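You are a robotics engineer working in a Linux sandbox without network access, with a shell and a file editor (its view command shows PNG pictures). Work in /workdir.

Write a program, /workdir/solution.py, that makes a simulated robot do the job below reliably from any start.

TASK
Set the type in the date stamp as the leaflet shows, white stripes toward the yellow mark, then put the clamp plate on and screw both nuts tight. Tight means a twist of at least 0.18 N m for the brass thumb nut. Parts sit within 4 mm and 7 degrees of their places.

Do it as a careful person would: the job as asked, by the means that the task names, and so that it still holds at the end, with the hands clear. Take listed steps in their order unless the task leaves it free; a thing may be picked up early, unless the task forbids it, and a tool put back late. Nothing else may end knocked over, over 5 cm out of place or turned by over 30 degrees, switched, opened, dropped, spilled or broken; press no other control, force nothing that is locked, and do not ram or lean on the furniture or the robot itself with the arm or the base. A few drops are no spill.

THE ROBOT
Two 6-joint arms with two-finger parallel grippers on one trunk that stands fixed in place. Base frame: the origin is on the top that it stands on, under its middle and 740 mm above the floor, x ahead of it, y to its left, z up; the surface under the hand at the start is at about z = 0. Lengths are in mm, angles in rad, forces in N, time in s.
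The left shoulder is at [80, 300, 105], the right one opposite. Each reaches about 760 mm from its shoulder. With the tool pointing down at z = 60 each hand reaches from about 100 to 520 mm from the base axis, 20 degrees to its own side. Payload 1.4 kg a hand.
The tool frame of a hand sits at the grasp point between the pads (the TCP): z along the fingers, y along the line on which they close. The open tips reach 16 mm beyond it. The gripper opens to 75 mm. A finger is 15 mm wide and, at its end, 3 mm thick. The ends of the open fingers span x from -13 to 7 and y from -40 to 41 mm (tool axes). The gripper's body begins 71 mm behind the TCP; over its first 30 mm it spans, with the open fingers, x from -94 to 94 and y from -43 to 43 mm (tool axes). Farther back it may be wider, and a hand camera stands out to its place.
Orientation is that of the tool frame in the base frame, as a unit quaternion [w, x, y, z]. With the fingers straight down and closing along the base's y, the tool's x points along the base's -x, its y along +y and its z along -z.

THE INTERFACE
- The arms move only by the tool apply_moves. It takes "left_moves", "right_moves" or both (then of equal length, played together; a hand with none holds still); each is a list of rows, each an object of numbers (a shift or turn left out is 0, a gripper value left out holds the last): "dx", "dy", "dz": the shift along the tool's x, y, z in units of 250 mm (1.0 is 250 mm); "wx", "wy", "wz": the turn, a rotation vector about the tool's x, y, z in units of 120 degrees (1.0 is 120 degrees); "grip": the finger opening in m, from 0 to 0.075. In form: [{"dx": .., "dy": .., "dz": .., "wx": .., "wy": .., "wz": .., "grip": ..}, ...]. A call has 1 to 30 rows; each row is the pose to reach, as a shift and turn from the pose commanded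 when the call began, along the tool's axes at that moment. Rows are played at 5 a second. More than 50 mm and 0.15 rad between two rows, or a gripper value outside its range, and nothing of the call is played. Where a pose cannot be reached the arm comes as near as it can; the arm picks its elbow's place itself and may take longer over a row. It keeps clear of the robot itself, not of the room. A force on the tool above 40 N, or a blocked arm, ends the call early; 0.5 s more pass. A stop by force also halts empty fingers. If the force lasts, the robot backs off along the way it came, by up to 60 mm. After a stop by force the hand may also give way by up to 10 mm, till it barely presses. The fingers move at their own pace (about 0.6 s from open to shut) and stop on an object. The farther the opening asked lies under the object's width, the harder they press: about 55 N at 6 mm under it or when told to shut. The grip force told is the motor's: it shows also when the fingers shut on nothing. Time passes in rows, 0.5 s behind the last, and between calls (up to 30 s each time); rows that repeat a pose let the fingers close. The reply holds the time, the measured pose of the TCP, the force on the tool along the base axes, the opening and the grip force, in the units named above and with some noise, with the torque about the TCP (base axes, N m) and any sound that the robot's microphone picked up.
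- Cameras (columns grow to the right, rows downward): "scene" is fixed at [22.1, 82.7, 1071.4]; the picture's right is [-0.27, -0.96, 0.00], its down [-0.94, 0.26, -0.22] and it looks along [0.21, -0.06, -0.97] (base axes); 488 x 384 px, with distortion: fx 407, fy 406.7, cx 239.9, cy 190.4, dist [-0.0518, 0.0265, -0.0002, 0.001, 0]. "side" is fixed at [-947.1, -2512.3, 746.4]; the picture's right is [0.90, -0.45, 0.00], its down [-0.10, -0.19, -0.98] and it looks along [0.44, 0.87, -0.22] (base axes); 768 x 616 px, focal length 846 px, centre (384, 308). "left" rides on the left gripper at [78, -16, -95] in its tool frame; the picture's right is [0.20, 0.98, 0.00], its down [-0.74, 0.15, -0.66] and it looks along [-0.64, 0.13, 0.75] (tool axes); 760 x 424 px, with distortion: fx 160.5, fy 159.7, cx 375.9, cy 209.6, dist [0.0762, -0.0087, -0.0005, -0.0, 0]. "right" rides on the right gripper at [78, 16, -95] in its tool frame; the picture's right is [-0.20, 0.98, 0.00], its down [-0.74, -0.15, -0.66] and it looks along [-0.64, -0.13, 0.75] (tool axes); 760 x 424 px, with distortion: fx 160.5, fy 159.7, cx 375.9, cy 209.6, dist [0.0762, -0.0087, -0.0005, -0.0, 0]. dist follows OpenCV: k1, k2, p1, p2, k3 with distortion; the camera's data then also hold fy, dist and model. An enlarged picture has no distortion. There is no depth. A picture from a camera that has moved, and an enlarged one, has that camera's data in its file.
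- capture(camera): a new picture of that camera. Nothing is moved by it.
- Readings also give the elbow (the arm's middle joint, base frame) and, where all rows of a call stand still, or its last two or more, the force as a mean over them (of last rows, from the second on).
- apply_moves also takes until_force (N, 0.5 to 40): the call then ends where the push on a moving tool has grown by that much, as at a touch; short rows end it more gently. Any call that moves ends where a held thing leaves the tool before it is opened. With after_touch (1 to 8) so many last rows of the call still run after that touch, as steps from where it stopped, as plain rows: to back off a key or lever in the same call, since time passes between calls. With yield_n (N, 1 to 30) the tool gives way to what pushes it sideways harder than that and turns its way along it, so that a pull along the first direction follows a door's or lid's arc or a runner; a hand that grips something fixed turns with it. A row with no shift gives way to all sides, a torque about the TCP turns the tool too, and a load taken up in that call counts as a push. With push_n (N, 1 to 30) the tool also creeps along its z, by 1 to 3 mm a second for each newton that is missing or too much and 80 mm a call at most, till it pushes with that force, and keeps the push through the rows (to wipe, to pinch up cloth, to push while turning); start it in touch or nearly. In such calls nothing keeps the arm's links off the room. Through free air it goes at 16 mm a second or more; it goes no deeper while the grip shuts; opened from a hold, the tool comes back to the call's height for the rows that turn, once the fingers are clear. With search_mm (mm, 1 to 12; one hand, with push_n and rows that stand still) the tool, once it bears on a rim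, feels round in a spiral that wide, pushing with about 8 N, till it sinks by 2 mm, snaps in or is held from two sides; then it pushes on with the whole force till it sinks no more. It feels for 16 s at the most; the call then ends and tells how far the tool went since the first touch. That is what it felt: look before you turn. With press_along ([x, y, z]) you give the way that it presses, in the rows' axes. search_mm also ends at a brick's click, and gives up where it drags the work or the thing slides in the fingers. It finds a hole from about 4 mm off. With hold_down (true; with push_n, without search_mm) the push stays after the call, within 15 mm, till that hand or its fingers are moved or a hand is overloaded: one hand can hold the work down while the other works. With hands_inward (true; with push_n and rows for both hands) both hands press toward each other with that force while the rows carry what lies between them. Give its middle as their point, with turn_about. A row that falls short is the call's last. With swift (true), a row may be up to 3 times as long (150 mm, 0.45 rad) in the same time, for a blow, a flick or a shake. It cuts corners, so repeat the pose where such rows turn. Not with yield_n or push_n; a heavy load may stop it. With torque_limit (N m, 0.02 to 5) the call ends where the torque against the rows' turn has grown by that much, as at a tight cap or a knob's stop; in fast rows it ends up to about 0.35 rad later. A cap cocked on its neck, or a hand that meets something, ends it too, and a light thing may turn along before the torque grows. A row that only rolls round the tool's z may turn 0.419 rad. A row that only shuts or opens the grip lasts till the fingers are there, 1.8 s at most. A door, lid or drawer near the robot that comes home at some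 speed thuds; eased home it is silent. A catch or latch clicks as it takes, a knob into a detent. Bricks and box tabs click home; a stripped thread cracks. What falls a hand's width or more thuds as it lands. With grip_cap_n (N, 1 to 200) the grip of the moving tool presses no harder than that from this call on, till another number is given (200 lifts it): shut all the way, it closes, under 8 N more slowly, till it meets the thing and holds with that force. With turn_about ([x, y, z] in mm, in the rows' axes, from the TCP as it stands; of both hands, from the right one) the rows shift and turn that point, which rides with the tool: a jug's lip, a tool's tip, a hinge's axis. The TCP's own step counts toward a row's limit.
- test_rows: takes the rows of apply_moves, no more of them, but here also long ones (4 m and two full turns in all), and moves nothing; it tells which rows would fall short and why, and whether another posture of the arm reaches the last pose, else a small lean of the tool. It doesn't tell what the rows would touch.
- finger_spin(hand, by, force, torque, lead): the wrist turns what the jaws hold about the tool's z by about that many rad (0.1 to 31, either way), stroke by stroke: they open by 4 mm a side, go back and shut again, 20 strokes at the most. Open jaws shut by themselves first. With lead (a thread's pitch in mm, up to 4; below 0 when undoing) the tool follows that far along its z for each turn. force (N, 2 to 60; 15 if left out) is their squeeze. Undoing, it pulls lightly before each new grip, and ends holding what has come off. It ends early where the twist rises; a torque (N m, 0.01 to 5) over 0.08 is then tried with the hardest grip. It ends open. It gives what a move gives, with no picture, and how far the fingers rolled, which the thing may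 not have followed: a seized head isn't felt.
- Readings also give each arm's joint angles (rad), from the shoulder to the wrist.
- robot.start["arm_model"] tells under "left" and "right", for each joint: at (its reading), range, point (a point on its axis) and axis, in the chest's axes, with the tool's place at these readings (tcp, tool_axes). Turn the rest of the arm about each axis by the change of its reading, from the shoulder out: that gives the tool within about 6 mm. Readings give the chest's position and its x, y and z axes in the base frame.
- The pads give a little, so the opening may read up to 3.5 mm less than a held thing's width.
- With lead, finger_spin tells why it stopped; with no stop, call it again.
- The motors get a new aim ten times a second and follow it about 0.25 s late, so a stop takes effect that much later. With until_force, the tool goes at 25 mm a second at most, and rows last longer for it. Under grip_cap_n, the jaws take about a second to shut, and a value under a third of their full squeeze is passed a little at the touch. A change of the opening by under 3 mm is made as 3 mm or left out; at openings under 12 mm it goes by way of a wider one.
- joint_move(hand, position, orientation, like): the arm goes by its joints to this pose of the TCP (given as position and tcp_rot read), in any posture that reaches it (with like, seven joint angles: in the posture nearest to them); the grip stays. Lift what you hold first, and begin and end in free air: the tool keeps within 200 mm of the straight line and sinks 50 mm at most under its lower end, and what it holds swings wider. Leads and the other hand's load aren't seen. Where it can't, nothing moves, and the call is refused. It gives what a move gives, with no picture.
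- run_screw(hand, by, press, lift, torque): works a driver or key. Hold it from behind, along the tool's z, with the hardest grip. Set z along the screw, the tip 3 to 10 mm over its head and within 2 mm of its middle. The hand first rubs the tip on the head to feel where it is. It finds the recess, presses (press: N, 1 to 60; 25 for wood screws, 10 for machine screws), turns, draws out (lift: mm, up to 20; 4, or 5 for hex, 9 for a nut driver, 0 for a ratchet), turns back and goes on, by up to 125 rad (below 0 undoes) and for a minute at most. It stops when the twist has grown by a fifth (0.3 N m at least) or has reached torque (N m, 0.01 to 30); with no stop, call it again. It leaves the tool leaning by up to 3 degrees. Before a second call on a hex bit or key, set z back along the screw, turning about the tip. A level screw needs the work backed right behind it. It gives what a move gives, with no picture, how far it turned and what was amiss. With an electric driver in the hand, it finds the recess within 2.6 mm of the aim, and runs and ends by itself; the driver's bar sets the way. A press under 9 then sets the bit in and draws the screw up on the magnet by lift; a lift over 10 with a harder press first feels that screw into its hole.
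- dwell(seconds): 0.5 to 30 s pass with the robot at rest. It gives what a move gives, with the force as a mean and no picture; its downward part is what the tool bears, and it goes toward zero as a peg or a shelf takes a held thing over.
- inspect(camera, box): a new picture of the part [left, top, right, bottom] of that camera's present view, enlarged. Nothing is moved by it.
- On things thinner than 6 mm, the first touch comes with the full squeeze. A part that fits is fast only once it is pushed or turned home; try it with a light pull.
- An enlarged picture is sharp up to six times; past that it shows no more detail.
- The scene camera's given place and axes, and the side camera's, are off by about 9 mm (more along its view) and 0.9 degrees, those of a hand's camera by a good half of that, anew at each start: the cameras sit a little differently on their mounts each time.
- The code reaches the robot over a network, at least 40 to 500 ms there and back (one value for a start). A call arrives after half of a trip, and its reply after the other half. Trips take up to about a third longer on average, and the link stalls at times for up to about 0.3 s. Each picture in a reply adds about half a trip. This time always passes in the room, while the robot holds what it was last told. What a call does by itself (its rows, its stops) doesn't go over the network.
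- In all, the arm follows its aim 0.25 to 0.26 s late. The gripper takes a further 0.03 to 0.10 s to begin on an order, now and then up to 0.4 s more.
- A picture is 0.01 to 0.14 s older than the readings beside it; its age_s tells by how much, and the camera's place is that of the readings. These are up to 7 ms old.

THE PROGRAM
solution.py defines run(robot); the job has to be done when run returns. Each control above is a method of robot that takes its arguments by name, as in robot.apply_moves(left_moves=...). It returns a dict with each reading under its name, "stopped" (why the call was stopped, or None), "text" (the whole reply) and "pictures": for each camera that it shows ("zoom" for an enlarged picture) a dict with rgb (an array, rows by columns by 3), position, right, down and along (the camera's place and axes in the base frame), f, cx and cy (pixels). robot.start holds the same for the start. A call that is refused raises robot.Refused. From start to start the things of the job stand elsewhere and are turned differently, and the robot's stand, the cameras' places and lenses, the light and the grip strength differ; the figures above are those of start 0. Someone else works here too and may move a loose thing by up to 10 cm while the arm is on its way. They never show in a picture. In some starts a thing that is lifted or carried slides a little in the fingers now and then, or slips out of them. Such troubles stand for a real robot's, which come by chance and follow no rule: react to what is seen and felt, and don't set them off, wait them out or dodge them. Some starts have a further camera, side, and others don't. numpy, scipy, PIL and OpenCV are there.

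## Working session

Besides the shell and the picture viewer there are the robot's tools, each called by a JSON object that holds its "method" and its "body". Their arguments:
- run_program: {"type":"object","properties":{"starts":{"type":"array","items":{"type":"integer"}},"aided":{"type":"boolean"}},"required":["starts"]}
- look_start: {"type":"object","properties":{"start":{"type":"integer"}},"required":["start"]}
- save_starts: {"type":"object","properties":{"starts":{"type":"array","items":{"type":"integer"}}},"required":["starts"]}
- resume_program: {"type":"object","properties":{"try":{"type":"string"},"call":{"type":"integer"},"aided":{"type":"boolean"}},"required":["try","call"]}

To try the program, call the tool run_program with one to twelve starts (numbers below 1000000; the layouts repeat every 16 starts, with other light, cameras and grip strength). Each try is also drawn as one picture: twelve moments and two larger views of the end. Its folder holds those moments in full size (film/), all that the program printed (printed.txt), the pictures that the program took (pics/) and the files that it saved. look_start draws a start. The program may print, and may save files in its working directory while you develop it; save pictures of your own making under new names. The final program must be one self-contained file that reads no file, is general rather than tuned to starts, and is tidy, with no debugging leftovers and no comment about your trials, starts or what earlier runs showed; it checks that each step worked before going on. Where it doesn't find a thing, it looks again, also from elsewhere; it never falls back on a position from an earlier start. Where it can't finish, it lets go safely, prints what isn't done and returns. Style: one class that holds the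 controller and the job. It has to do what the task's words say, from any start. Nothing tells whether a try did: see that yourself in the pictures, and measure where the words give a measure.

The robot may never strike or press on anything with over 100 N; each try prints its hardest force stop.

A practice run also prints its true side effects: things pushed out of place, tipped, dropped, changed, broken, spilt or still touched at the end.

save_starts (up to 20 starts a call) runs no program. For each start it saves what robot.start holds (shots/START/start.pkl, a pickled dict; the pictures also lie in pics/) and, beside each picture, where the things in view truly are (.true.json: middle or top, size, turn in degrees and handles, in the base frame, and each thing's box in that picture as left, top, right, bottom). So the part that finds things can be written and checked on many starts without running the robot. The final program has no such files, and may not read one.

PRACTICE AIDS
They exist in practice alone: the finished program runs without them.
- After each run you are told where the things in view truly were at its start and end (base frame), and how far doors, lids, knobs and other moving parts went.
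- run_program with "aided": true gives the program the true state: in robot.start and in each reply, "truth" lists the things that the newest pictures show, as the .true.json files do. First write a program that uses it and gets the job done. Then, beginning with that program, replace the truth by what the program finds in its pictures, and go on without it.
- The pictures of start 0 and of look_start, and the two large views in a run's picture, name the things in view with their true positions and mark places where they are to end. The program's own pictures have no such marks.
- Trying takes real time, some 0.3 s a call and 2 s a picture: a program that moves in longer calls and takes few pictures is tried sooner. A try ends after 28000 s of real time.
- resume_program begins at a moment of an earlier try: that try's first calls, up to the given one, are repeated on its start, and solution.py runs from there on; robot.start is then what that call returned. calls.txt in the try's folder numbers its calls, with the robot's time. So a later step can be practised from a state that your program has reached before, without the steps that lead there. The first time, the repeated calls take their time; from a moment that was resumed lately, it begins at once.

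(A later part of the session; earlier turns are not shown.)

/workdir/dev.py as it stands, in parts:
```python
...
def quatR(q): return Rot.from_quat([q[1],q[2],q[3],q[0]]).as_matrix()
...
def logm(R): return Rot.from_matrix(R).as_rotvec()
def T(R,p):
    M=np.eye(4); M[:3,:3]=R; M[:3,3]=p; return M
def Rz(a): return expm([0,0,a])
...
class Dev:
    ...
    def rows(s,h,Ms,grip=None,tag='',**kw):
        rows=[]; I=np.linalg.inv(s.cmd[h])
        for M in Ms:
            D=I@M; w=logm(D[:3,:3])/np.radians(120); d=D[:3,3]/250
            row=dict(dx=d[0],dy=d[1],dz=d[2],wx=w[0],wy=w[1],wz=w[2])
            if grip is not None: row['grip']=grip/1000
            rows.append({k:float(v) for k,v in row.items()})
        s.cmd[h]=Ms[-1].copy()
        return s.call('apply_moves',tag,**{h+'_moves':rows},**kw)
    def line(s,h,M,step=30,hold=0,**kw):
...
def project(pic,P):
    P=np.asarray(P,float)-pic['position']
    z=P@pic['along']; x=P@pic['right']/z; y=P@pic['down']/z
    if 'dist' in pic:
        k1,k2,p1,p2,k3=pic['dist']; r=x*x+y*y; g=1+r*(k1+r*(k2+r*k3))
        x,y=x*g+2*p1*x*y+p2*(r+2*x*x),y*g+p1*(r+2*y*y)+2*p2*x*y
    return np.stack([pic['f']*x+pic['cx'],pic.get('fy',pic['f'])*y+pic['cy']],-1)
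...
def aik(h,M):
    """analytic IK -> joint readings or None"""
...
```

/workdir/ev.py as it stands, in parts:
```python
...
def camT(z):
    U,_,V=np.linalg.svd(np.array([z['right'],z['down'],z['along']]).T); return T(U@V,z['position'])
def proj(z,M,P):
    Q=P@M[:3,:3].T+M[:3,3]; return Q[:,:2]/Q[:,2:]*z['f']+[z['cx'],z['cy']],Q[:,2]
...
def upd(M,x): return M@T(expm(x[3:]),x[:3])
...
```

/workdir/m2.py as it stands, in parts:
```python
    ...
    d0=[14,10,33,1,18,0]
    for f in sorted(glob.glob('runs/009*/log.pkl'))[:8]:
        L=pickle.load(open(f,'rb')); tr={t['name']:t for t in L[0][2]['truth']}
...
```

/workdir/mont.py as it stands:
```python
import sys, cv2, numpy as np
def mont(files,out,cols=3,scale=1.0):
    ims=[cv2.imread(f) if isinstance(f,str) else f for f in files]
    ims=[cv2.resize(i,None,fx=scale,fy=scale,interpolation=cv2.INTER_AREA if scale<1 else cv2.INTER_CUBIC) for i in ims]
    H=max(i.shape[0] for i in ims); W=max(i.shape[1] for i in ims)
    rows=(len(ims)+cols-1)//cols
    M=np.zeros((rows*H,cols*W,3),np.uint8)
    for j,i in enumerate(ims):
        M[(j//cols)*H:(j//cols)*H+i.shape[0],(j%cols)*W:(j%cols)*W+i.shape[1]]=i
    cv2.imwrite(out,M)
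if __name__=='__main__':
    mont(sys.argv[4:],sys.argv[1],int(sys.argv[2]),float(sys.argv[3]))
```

View /workdir/v/a.png

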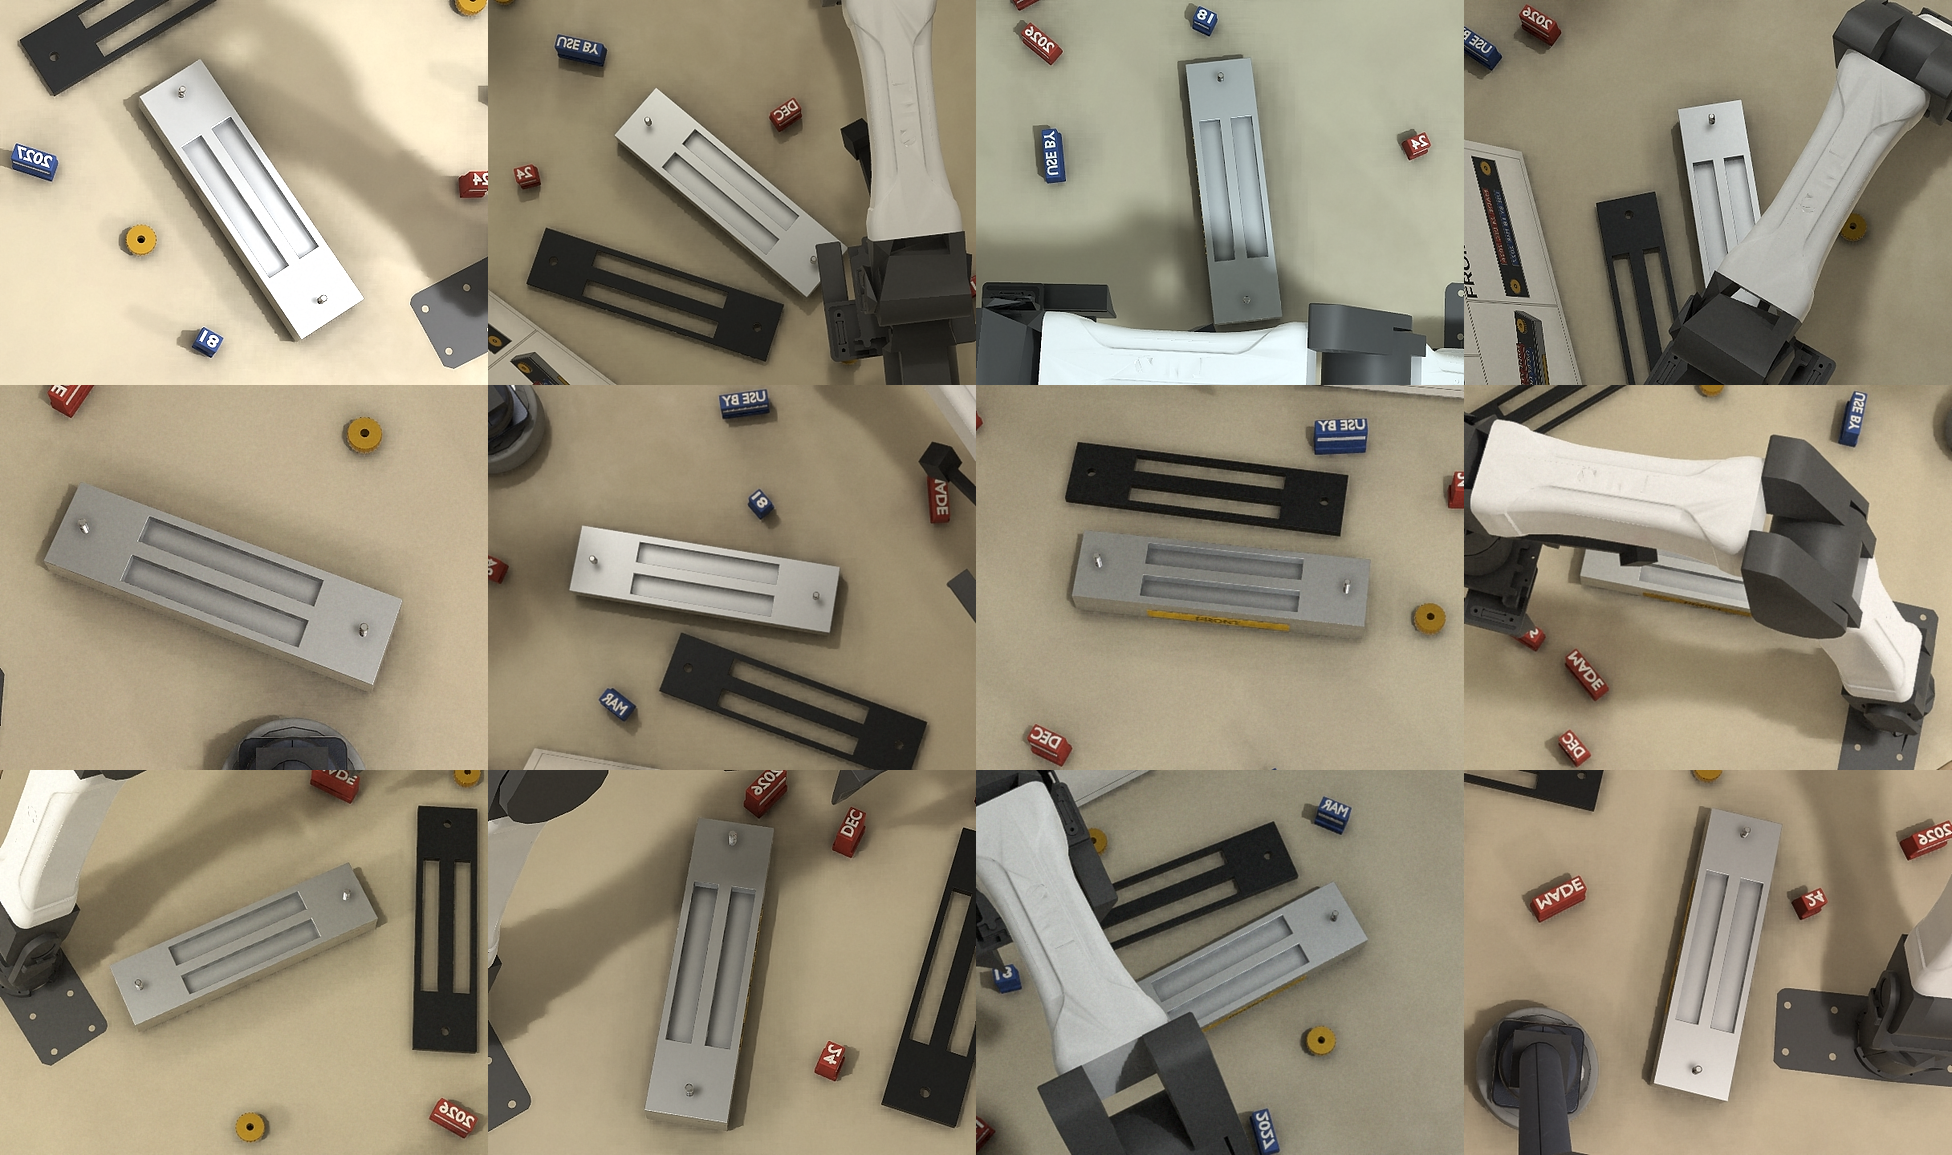

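View /workdir/v/b.png

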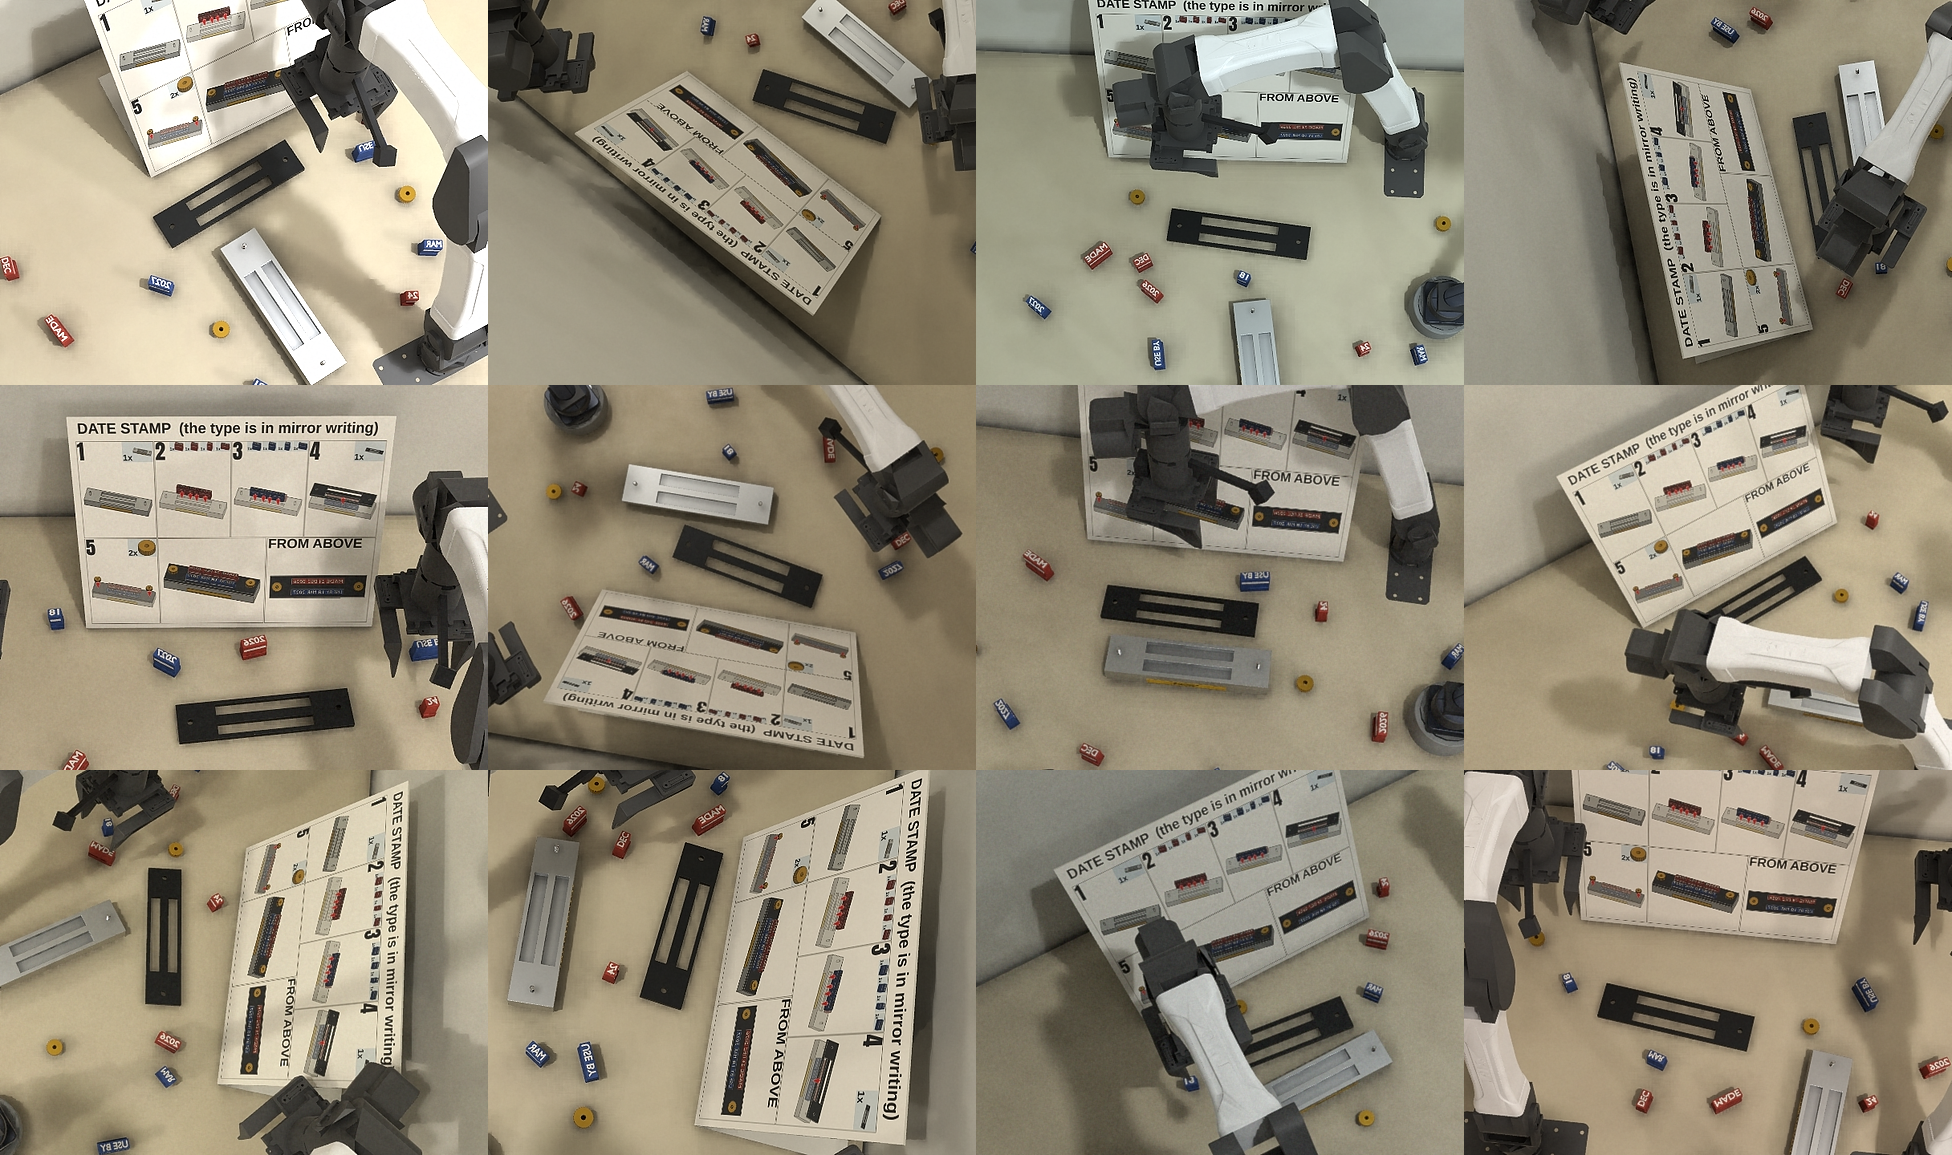

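```bash
cd /workdir && python3 - <<'E'
from ev import *
from mont import mont
ims=[]
for f,idx in (('005_start1',(0,2,4,6)),('007_start1',(0,20,45)),('007_start3',(3,22,48)),('008_start1',(0,1))):
    L=pickle.load(open(f'runs/{f}/log.pkl','rb')); Z=[r['pictures']['zoom'] for n,kw,r,c,t in L if n=='inspect']
    ims+=[Z[i]['rgb'][...,::-1] for i in idx if i<len(Z)]
mont(ims,'v/a.png',3,.85)
E
```

```text
(no output)
```

View /workdir/v/a.png

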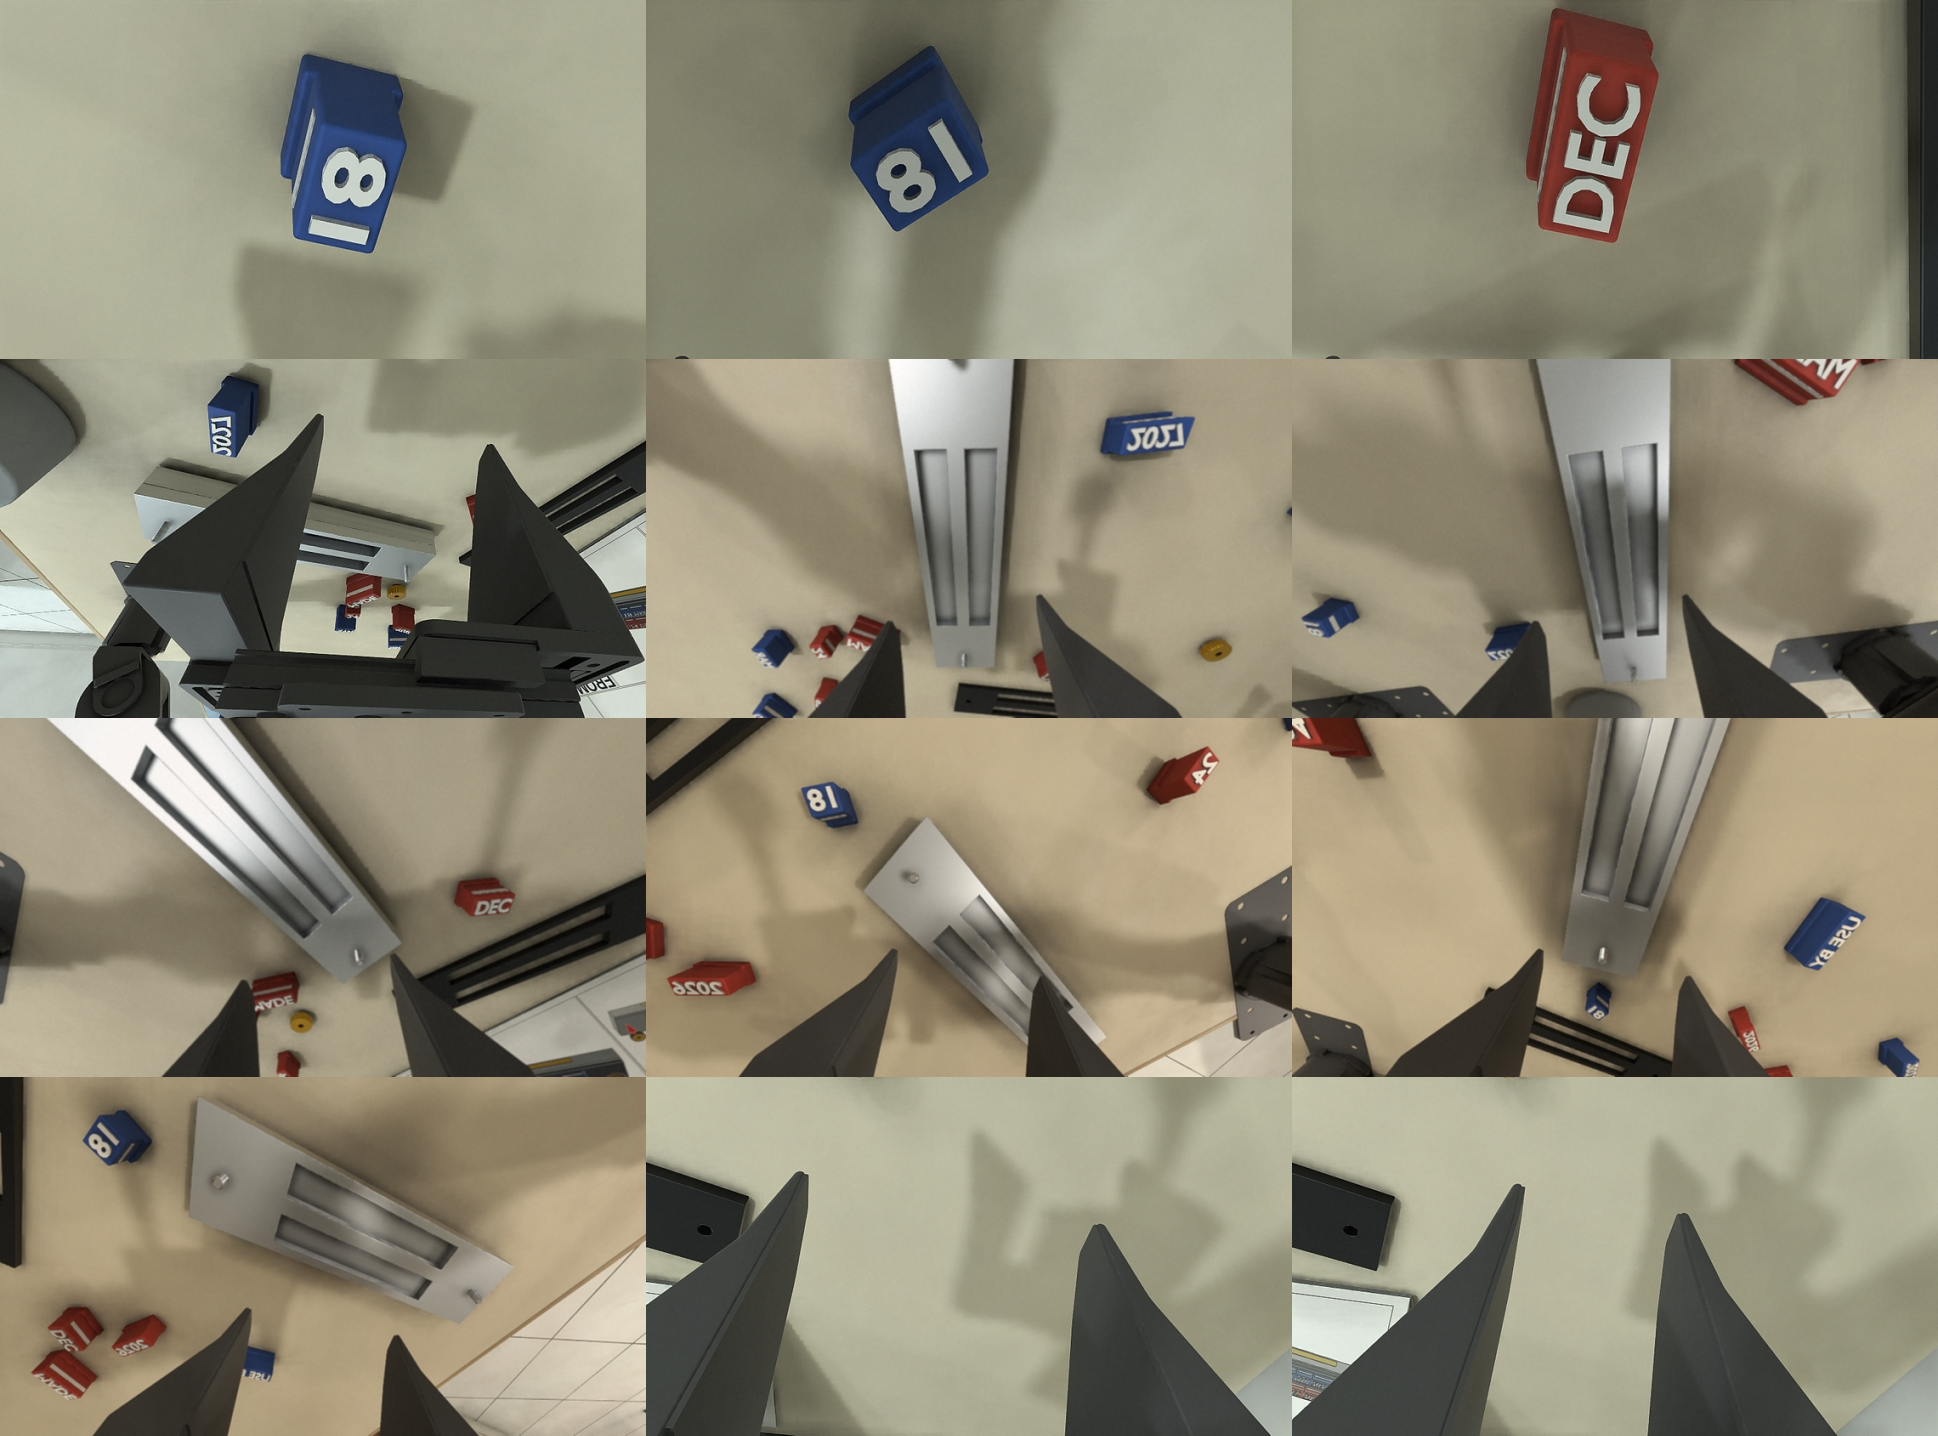

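```bash
cd /workdir && cat > m3.py <<'E'
from ev import *
import glob,json
from mont import mont
# refine scene camera with blobs vs truth, then rectify leaflet and overlay pole
def cal(pic,tr):
    f=np.log(cv2.GaussianBlur(pic['rgb'].astype(np.float32),(0,0),.7)+8); R,G,B=f[...,0],f[...,1],f[...,2]
    ms={'red':(R-G>.38)&(G-B<.4),'blue':B-R>.15,'brass':(G-B>.7)}
    bl={k:cv2.connectedComponentsWithStats(cv2.morphologyEx(m.astype(np.uint8),cv2.MORPH_CLOSE,np.ones((3,3))))[3][1:] for k,m in ms.items()}
    C0=camT(pic); th=[t for t in tr if t['name'].split()[0] in ms]; P=np.array([t['centre'] for t in th])
    def mk(x):
        C=upd(C0,x); return dict(pic,position=C[:3,3],right=C[:3,0],down=C[:3,1],along=C[:3,2])
    u=project(pic,P); best=max(((sum(np.exp(-(np.linalg.norm(bl[t['name'].split()[0]]-p-[a,b],axis=1).min()/2.5)**2) for t,p in zip(th,u)),a,b) for a in range(-14,15) for b in range(-14,15)))
    V=np.array([bl[t['name'].split()[0]][np.linalg.norm(bl[t['name'].split()[0]]-p-best[1:],axis=1).argmin()] for t,p in zip(th,u)])
    k=np.linalg.norm(V-u-best[1:],axis=1)<4
    s=least_squares(lambda x:np.r_[(project(mk(x),P[k])-V[k]).ravel()/.5,x[:3]/9,x[3:]/.012],np.zeros(6),loss='soft_l1')
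    return mk(s.x),s.x,k.sum()
ims=[];lf=[];out={}
for i in range(16):
    s=pickle.load(open(f'shots/{i}/start.pkl','rb')); tr=json.load(open(glob.glob(f'shots/{i}/pics/*scene*.true.json')[0]))
    if isinstance(tr,dict): tr=tr['things']
    pic,x,n=cal(s['pictures']['scene'],tr); print(i,x[:3],np.degrees(x[3:]),n); out[i]=(pic,tr)
    t=[t for t in tr if 'leaflet' in t['name']][0]; O=T(Rz(np.radians(t['yaw'])),t['centre'][:2]+[0])
    im=cv2.resize(pic['rgb'][...,::-1],None,fx=2,fy=2,interpolation=cv2.INTER_CUBIC)
    def line(P,c): cv2.polylines(im,[np.round(project(pic,P)*2+.5).astype(np.int32)],False,c,1,cv2.LINE_AA)
    W=lambda P:np.array(P,float)@O[:3,:3].T+O[:3,3]
    line(W([[-210,-96,0],[210,-96,0],[210,38,265],[-210,38,265],[-210,-96,0]]),(0,0,255)); line(W([[-210,38,265],[-210,96,0],[210,96,0],[210,38,265]]),(255,0,0))
    a=np.linspace(0,2*np.pi,30)
    for r,z in((50,0),(50,100),(25,200),(25,400)): line(np.c_[r*np.cos(a),r*np.sin(a),0*a+z],(0,255,0))
    for y in(-300,300): line(np.array([[24,y-100,0],[96,y-100,0],[96,y+100,0],[24,y+100,0],[24,y-100,0]]),(0,255,0))
    if i in(1,2,5,6,10,12): ims.append(im)
pickle.dump(out,open('v/cal.pkl','wb')); mont(ims,'v/a.png',3,.7)
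E
python3 m3.py; python3 - <<'E'
import pickle,numpy as np
from ev import *
for i in (0,1,2):
    s=pickle.load(open(f'/workdir/shots/{i}/start.pkl','rb'))
    for h in('left','right'):
        p=s['pictures'][h]; M=np.linalg.inv(T(quatR(s[h+'_tcp_rot']),s[h+'_position']))@camT(p); print(M[:3].round(3).tolist(),p['f'])
print({k:v for k,v in p.items() if k!='rgb'})
for h in('left','right'): print(s['arm_model'][h]['range'])
E
```

```text
0 [ 1.18 -2.78 -9.42] [ 0.8  -0.69 -0.17] 8
1 [  0.79 -14.72 -18.54] [ 0.64  0.06 -0.22] 10
2 [-1.97 -1.86  9.43] [-0.62  0.13 -0.76] 8
3 [ 12.76 -20.98  -6.85] [-1.27  0.01  0.36] 10
4 [13.08  0.26 -9.7 ] [ 0.43  0.21 -0.15] 7
5 [-2.53  2.51 -1.19] [0.66 0.74 0.14] 10
6 [-1.78 -4.85  4.08] [-0.09 -0.06 -0.4 ] 9
7 [-2.08 -2.06 -7.78] [ 0.14  0.06 -0.04] 9
8 [-5.87 -9.66  5.92] [-0.34 -0.92  0.  ] 10
9 [  0.31  -8.78 -15.08] [ 0.26 -0.05  0.61] 9
10 [  0.33  -1.03 -13.83] [0.45 0.25 0.17] 8
11 [ -1.79  -6.36 -12.12] [ 0.15 -0.49 -1.01] 9
12 [ 0.37  0.99 -4.15] [-0.88  0.43  0.33] 8
13 [  1.7    0.57 -27.29] [ 0.15  0.4  -0.39] 7
14 [ 1.93 -9.08  6.68] [ 0.34  0.52 -0.58] 8
15 [ 3.71  3.04 -4.67] [-0.63 -0.33 -0.26] 7
[[0.204, -0.739, -0.642, 78.01], [0.979, 0.154, 0.134, -15.964], [-0.0, -0.656, 0.755, -95.076]] 160.5
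[[-0.201, -0.74, -0.642, 78.13], [0.98, -0.152, -0.131, 15.565], [-0.001, -0.656, 0.755, -94.928]] 160.5
[[0.202, -0.738, -0.644, 77.808], [0.979, 0.153, 0.133, -16.628], [0.001, -0.657, 0.754, -95.215]] 160.5
[[-0.203, -0.738, -0.643, 77.686], [0.979, -0.153, -0.134, 16.316], [0.0, -0.657, 0.754, -95.236]] 160.5
[[0.203, -0.74, -0.642, 77.986], [0.979, 0.154, 0.132, -15.809], [0.001, -0.655, 0.755, -95.001]] 160.5
[[-0.203, -0.739, -0.643, 78.052], [0.979, -0.152, -0.134, 16.229], [0.001, -0.656, 0.754, -95.14]] 160.5
{'position': array([ 194.7, -280.6,  225.6]), 'right': array([0.18, 0.98, 0.11]), 'down': array([ 0.33, -0.16,  0.93]), 'along': array([ 0.93, -0.13, -0.35]), 'f': 160.5, 'cx': 375.9, 'cy': 209.6, 'fy': 159.7, 'dist': array([ 0.08, -0.01, -0.  , -0.  ,  0.  ]), 'model': 'radial', 'age_s': 0.013}
[[-2.58309, 3.01942], [-1.53589, 2.05949], [0.0, 0.0], [0.03491, 3.05433], [-1.53589, 1.53589], [0.03491, 3.10669], [-2.05949, 2.05949]]
[[-2.58309, 3.01942], [-1.53589, 2.05949], [0.0, 0.0], [0.03491, 3.05433], [-1.53589, 1.53589], [0.03491, 3.10669], [-2.05949, 2.05949]]
```

View /workdir/v/a.png

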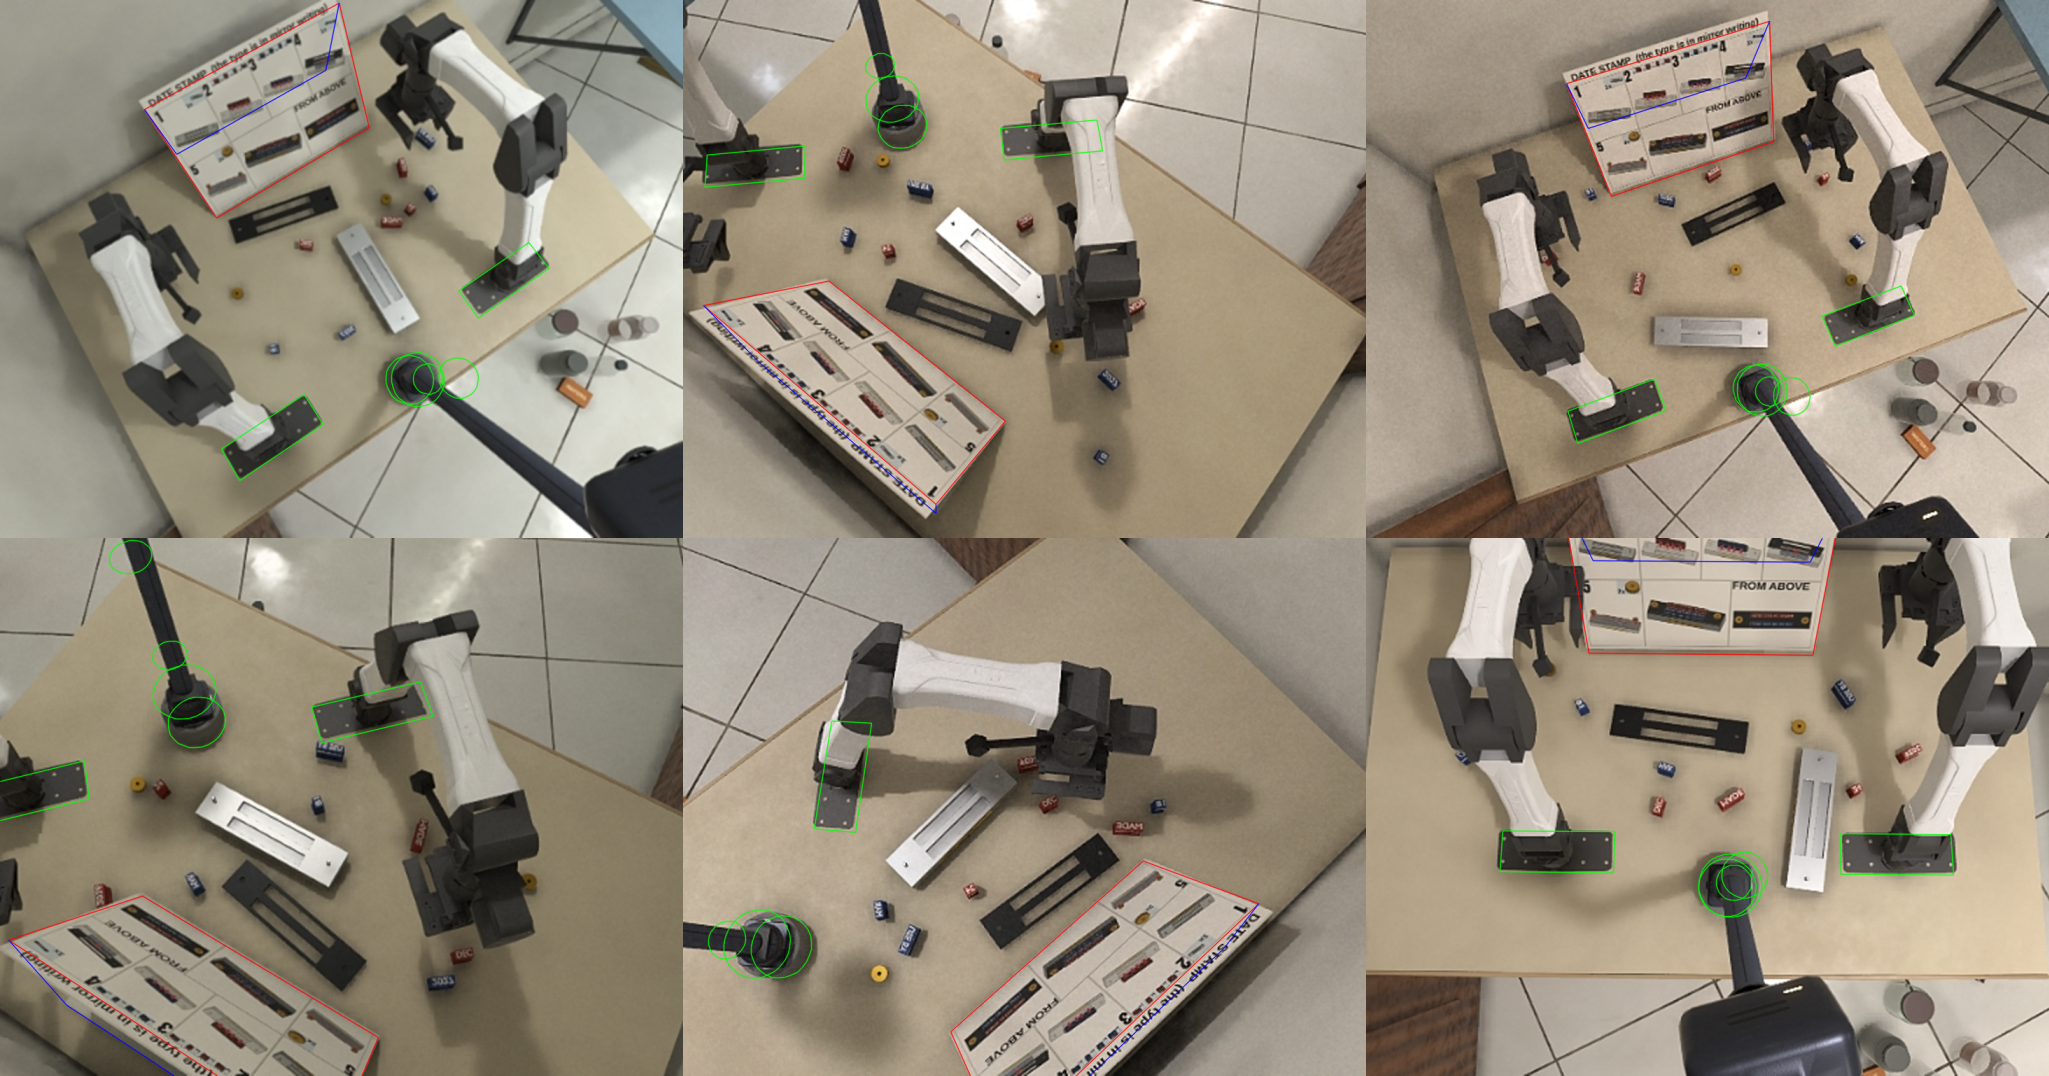

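```bash
cd /workdir && python3 - <<'E'
from ev import *
import glob
seen=set();Ms={'left':[],'right':[]}
for f in sorted(glob.glob('runs/00[2-9]*/log.pkl')):
    L=pickle.load(open(f,'rb'))
    for n,kw,r,c,t in L:
        if 'left_position' in r: last=r
        if n=='inspect':
            z=r['pictures']['zoom']; b=kw['box']; k=(kw['camera']=='scene',b[2]-b[0],b[3]-b[1])
            if k not in seen and len(seen)<22: seen.add(k); print(kw['camera'],b,z['rgb'].shape,z['f'],z['cx'],z['cy'])
            h=kw['camera']
            if h in Ms: Ms[h].append((np.linalg.inv(T(quatR(last[h+'_tcp_rot']),last[h+'_position']))@camT(z))[:3])
np.set_printoptions(precision=4,suppress=True)
for h in Ms: print(len(Ms[h]),np.median(Ms[h],0),np.std(Ms[h],0))
print({k:v for k,v in z.items() if k!='rgb'})
E
```

```text
left [280, 60, 480, 260] (422, 760, 3) 351.2 371.6 311.3
left [321, 107, 447, 178] (422, 760, 3) 980.7 332.2 611.9
left [317, 107, 444, 177] (422, 760, 3) 974.5 352.9 612.6
left [317, 110, 444, 181] (422, 760, 3) 974.5 352.9 592.3
left [127, 149, 507, 361] (422, 760, 3) 333.2 481.2 123.7
left [257, 191, 447, 297] (422, 760, 3) 647.2 469.8 74.9
right [134, 17, 609, 282] (422, 760, 3) 270.1 385.8 300.6
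right [297, 113, 449, 198] (422, 760, 3) 813.6 393.9 479.4
right [298, 112, 450, 196] (422, 760, 3) 815.9 389.3 487.4
right [231, 113, 535, 283] (422, 760, 3) 404.4 364.4 238.3
right [165, 20, 585, 255] (422, 760, 3) 305.2 381.3 335.2
left [275, 150, 485, 267] (422, 760, 3) 581.0 366.2 214.5
right [190, 148, 612, 384] (422, 760, 3) 300.7 341.9 114.4
scene [209, 113, 372, 241] (385, 488, 3) 1260.8 92.1 232.7
scene [120, 159, 201, 223] (385, 488, 3) 2529.3 720.4 188.8
scene [302, 31, 384, 95] (385, 488, 3) 2478.4 -364.7 945.3
scene [126, 0, 413, 225] (385, 488, 3) 709.4 193.6 325.4
scene [2, 158, 289, 384] (385, 488, 3) 823.7 405.2 55.0
scene [122, 153, 284, 281] (385, 488, 3) 1473.8 355.1 112.3
scene [113, 0, 401, 225] (385, 488, 3) 825.8 215.1 324.9
scene [200, 93, 488, 319] (385, 488, 3) 613.4 66.8 165.8
95 [[  0.2026  -0.7386  -0.6429  77.8646]
 [  0.9793   0.1526   0.133  -16.1742]
 [ -0.0001  -0.6566   0.7543 -94.9921]] [[0.001  0.0009 0.0009 0.3554]
 [0.0002 0.0013 0.0011 0.3342]
 [0.0014 0.0009 0.0008 0.211 ]]
92 [[ -0.2036  -0.7385  -0.643   77.6684]
 [  0.979   -0.1534  -0.1339  16.021 ]
 [  0.0002  -0.6566   0.7543 -95.1661]] [[0.0013 0.0009 0.001  0.3289]
 [0.0003 0.0013 0.0014 0.2887]
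 [0.0013 0.0011 0.0009 0.2744]]
{'position': array([ 321.6, -279.8,  215.7]), 'right': array([0.2028, 0.9792, 0.0046]), 'down': array([ 0.7541, -0.1591,  0.6372]), 'along': array([ 0.6246, -0.1258, -0.7707]), 'f': 581.4, 'cx': 382.9, 'cy': 249.8, 'age_s': 0.042}
```

```bash
cd /workdir && python3 - <<'E'
from ev import *
import glob
D=[];E=[]
for f in sorted(glob.glob('runs/009*/log.pkl')):
    L=pickle.load(open(f,'rb'))
    for h in('left','right'):
        Z=[r['pictures']['zoom'] for n,kw,r,c,t in L if t==h]; D.append(np.r_[Z[1]['position']-Z[0]['position'],1000*logm(camT(Z[0])[:3,:3].T@camT(Z[1])[:3,:3])])
        R=[r for n,kw,r,c,t in L if n=='apply_moves']; E.append(np.subtract(R[1][h+'_position'],R[0][h+'_position']))
print(np.std(D,0),np.std(E,0))
L=pickle.load(open('runs/007_start1/log.pkl','rb')); D=[]
for a,b in zip(L,L[1:]):
    if a[0]=='capture' and b[0]=='inspect': 
        p=a[2]['pictures']['right']; z=b[2]['pictures']['zoom']; D.append(np.r_[z['position']-p['position'],1000*logm(camT(p)[:3,:3].T@camT(z)[:3,:3])])
print(len(D),np.std(D,0) if D else '')
E
```

```text
[0.04 0.09 0.03 0.09 0.21 0.23] [0.03 0.08 0.  ]
0 
```

```bash
cd /workdir && python3 - <<'E'
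from ev import *
L=pickle.load(open('runs/007_start1/log.pkl','rb')); h='right'
Mt=T(np.array([[-.203,-.7385,-.643],[.979,-.153,-.1335],[0,-.6566,.7543]]),[77.8,16.1,-95.1]); U,_,V=np.linalg.svd(Mt[:3,:3]); Mt[:3,:3]=U@V
A=[];B=[];C=[]
for n,kw,r,c,t in L:
    if 'left_position' in r: last=r
    if n=='inspect':
        qp=aik(h,camT(r['pictures']['zoom'])@np.linalg.inv(Mt)); qr=aik(h,T(quatR(last[h+'_tcp_rot']),last[h+'_position'])); q=np.array(last[h+'_joint angles'])[[0,1,3,4,5,6]]
        A.append(qp-q);B.append(qr-q);C.append([qp,qr,q])
print('pic-joints',1000*np.mean(A,0),1000*np.std(A,0)); print('pose-joints',1000*np.mean(B,0),1000*np.std(B,0))
C=np.array(C); print([np.abs(np.exp(2j*np.pi*np.degrees(C[:,k])*10).mean(0)) for k in range(3)])
E
```

```text
pic-joints [-0.51  0.66 -0.82  0.02  0.83  0.38] [0.94 0.84 0.89 1.04 0.86 1.3 ]
pose-joints [ 0.09  0.02  0.26 -0.05  0.03  0.11] [0.87 0.91 1.07 1.12 1.28 1.1 ]
[array([0.16, 0.09, 0.08, 0.03, 0.14, 0.13]), array([0.14, 0.08, 0.09, 0.09, 0.26, 0.06]), array([0.56, 0.54, 0.58, 0.56, 0.62, 0.53])]
```

```bash
cd /workdir && grep -h -i -E "reach|short" runs/00*/calls.txt runs/00*/printed.txt | sort | uniq -c | sort -rn | head -5; python3 - <<'E'
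from ev import *
from mont import mont
L=pickle.load(open('runs/008_start1/log.pkl','rb'))
V=[]
for n,kw,r,c,t in L:
    if 'left_position' in r: last=r
    if n=='inspect':
        h=kw['camera']; z=r['pictures']['zoom']; V.append((h,z,np.linalg.inv(camT(z))@T(quatR(last[h+'_tcp_rot']),last[h+'_position']),last[h+'_finger_gap'])); print(kw,last[h+'_finger_gap'])
L=pickle.load(open('runs/005_start1/log.pkl','rb'))
for n,kw,r,c,t in L:
    if 'left_position' in r: last=r
    if n=='inspect' and kw['box'][0]==127:
        h=kw['camera']; z=r['pictures']['zoom']; W=(h,z,np.linalg.inv(camT(z))@T(quatR(last[h+'_tcp_rot']),last[h+'_position']),last[h+'_finger_gap'])
def apx(z,M,g,sg):
    P=np.array([3,sg*(g/2+1),16.]); im=cv2.GaussianBlur(z['rgb'].astype(np.float32).mean(2),(0,0),.8); u=proj(z,M,P[None])[0]
    x0,y0=np.round(u[0]).astype(int); w=40
    sub=im[y0-w:y0+w,x0-w:x0+w]; th=(np.percentile(sub,3)+np.median(sub[:20]))/2
    m=(cv2.resize(sub,None,fx=4,fy=4)<th).astype(np.uint8); nn,lab=cv2.connectedComponents(m); k=np.bincount(lab[-1][lab[-1]>0]).argmax(); yy,xx=np.nonzero(lab==k)
    d=proj(z,M,np.array([P,P+[1,0,0]]))[0]; d=(d[1]-d[0])/np.linalg.norm(d[1]-d[0]); s=xx*d[0]+yy*d[1]; top=s>s.max()-12; c=np.array([xx[top].mean(),yy[top].mean()]); c+=d*(s.max()-c@d)
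    return (c+.5)/4-.5+[x0-w,y0-w]
obs=[(z,M,np.array([5,sg*(g/2+1.63),16]),apx(z,M,g,sg)) for h,z,M,g in V if h=='left' and g>15 for sg in(-1,1)][:4]
s=least_squares(lambda x:np.concatenate([proj(z,M,(P+x)[None])[0][0]-u for z,M,P,u in obs]),np.zeros(3)); print(s.x,s.fun); e=s.x
def rect(v,f,ar,br,k=7):
    h,z,M,g=v; a,b=np.meshgrid(np.arange(*ar,1/k),np.arange(*br,1/k)); P=f(a,b,g).reshape(-1,3)+e
    u=proj(z,M,P)[0].reshape(*a.shape,2).astype(np.float32); im=cv2.remap(z['rgb'][...,::-1].copy(),u[...,0],u[...,1],cv2.INTER_LINEAR); im=(255*(im/255.)**.6).astype(np.uint8)
    for x in range(-100,100,10):
        c=(0,0,255) if x==0 else (0,160,0)
        if ar[0]<x<ar[1]: cv2.line(im,(int((x-ar[0])*k),0),(int((x-ar[0])*k),2000),c,1)
        if br[0]<x<br[1]: cv2.line(im,(0,int((x-br[0])*k)),(2000,int((x-br[0])*k)),c,1)
    return im
mont([rect(W,lambda a,b,g:np.stack([a,0*a+g/2,b],-1),(-75,15),(-72,22)),rect(W,lambda a,b,g:np.stack([0*a+7,a+g/2,b],-1),(-45,45),(-72,22)),rect(W,lambda a,b,g:np.stack([0*a+7,-a-g/2,b],-1),(-45,45),(-72,22))],'v/a.png',3)
E
```

```text
      1 {'stopped': None, 'text': 'left hand would fall short: row 1, 2 (row 1: joint 4 at its end (1 is at the shoulder); short by 139.0 mm and 0.0 rad; no clear posture reaches the last pose from here)', 'left hand would fall short': 'row 1, 2 (row 1: joint 4 at its end (1 is at the shoulder); short by 139.0 mm and 0.0 rad; no clear posture reaches the last pose from here)', 'truth': [{'name': 'type holder', 'centre': [214.0, -59.0, 24.0], 'size': [244.0, 62.0, 47.0], 'yaw': -4.0, 'tilt': 0, 'foot_top_z': [0.0, 47.0]}, {'name': 'red word block', 'centre': [299.0, -159.0, 17.0], 'size': [46.0, 18.0, 34.0], 'yaw': -122.0, 'tilt': 0, 'foot_top_z': [0.0, 34.0]}, {'name': 'red day block', 'centre': [301.0, -211.0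, 17.0], 'size': [19.0, 18.0, 34.0], 'yaw': -173.0, 'tilt': 0, 'foot_top_z': [0.0, 34.0]}, {'name': 'red month block', 'centre': [359.0, 27.0, 17.0], 'size': [28.0, 18.0, 34.0], 'yaw': -131.0, 'tilt': 0, 'foot_top_z': [0.0, 34.0]}, {'name': 'red year block', 'centre': [393.0, -255.0, 17.0], 'size': [36.0, 18.0, 34.0], 'yaw': -23.0, 'tilt': 0, 'foot_top_z': [0.0, 34.0]}, {'name': 'blue word block', 'centre': [424.0, -343.0, 17.0], 'size': [46.0, 18.0, 34.0], 'yaw': -167.0, 'tilt': 0, 'foot_top_z': [0.0, 34.0]}, {'name': 'blue day block', 'centre': [206.0, 204.0, 17.0], 'size': [19.0, 18.0, 34.0], 'yaw': -26.0, 'tilt': 0, 'foot_top_z': [0.0, 34.0]}, {'name': 'blue month block', 'centre': [306.0, -273.0, 17.0], 'size': [28.0, 18.0, 34.0], 'yaw': -3.0, 'tilt': 0, 'foot_top_z': [0.0, 34.0]}, {'name': 'blue year block', 'centre': [152.0, 58.0, 17.0], 'size': [36.0, 18.0, 34.0], 'yaw': -90.0, 'tilt': 0, 'foot_top_z': [0.0, 34.0]}, {'name': 'clamp plate', 'centre': [452.0, 30.0, 4.0], 'size': [244.0, 58.0, 8.0], 'yaw': -103.0, 'tilt': 0, 'foot_top_z': [0.0, 8.0]}, {'name': 'brass thumb nut', 'centre': [351.0, 209.0, 7.0], 'size': [26.0, 26.0, 14.0], 'yaw': 105.0, 'tilt': 0, 'foot_top_z': [0.0, 14.0]}, {'name': 'brass thumb nut', 'centre': [352.0, -181.0, 7.0], 'size': [26.0, 26.0, 14.0], 'yaw': -179.0, 'tilt': 0, 'foot_top_z': [0.0, 14.0]}, {'name': 'date stamp leaflet', 'centre': [629.0, -50.0, 133.0], 'size': [420.0, 193.0, 265.0], 'yaw': -90.0, 'tilt': 0, 'foot_top_z': [0.0, 265.0]}], 'pictures': {}, '_wall': 0.3712503910064697}
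{'camera': 'left', 'box': [275, 150, 485, 267]} 74.9
{'camera': 'left', 'box': [275, 150, 485, 267]} 40.1
{'camera': 'left', 'box': [275, 150, 485, 267]} 13.9
{'camera': 'left', 'box': [275, 150, 485, 267]} 0.0
{'camera': 'right', 'box': [300, 176, 490, 282]} 74.9
{'camera': 'right', 'box': [190, 148, 612, 384]} 74.9
{'camera': 'right', 'box': [300, 176, 490, 282]} 74.9
{'camera': 'right', 'box': [300, 176, 490, 282]} 74.9
[ 3.59 -2.02 -6.64] [ 0.33  0.4   0.27 -0.55 -0.56  0.29 -0.03 -0.19]
```

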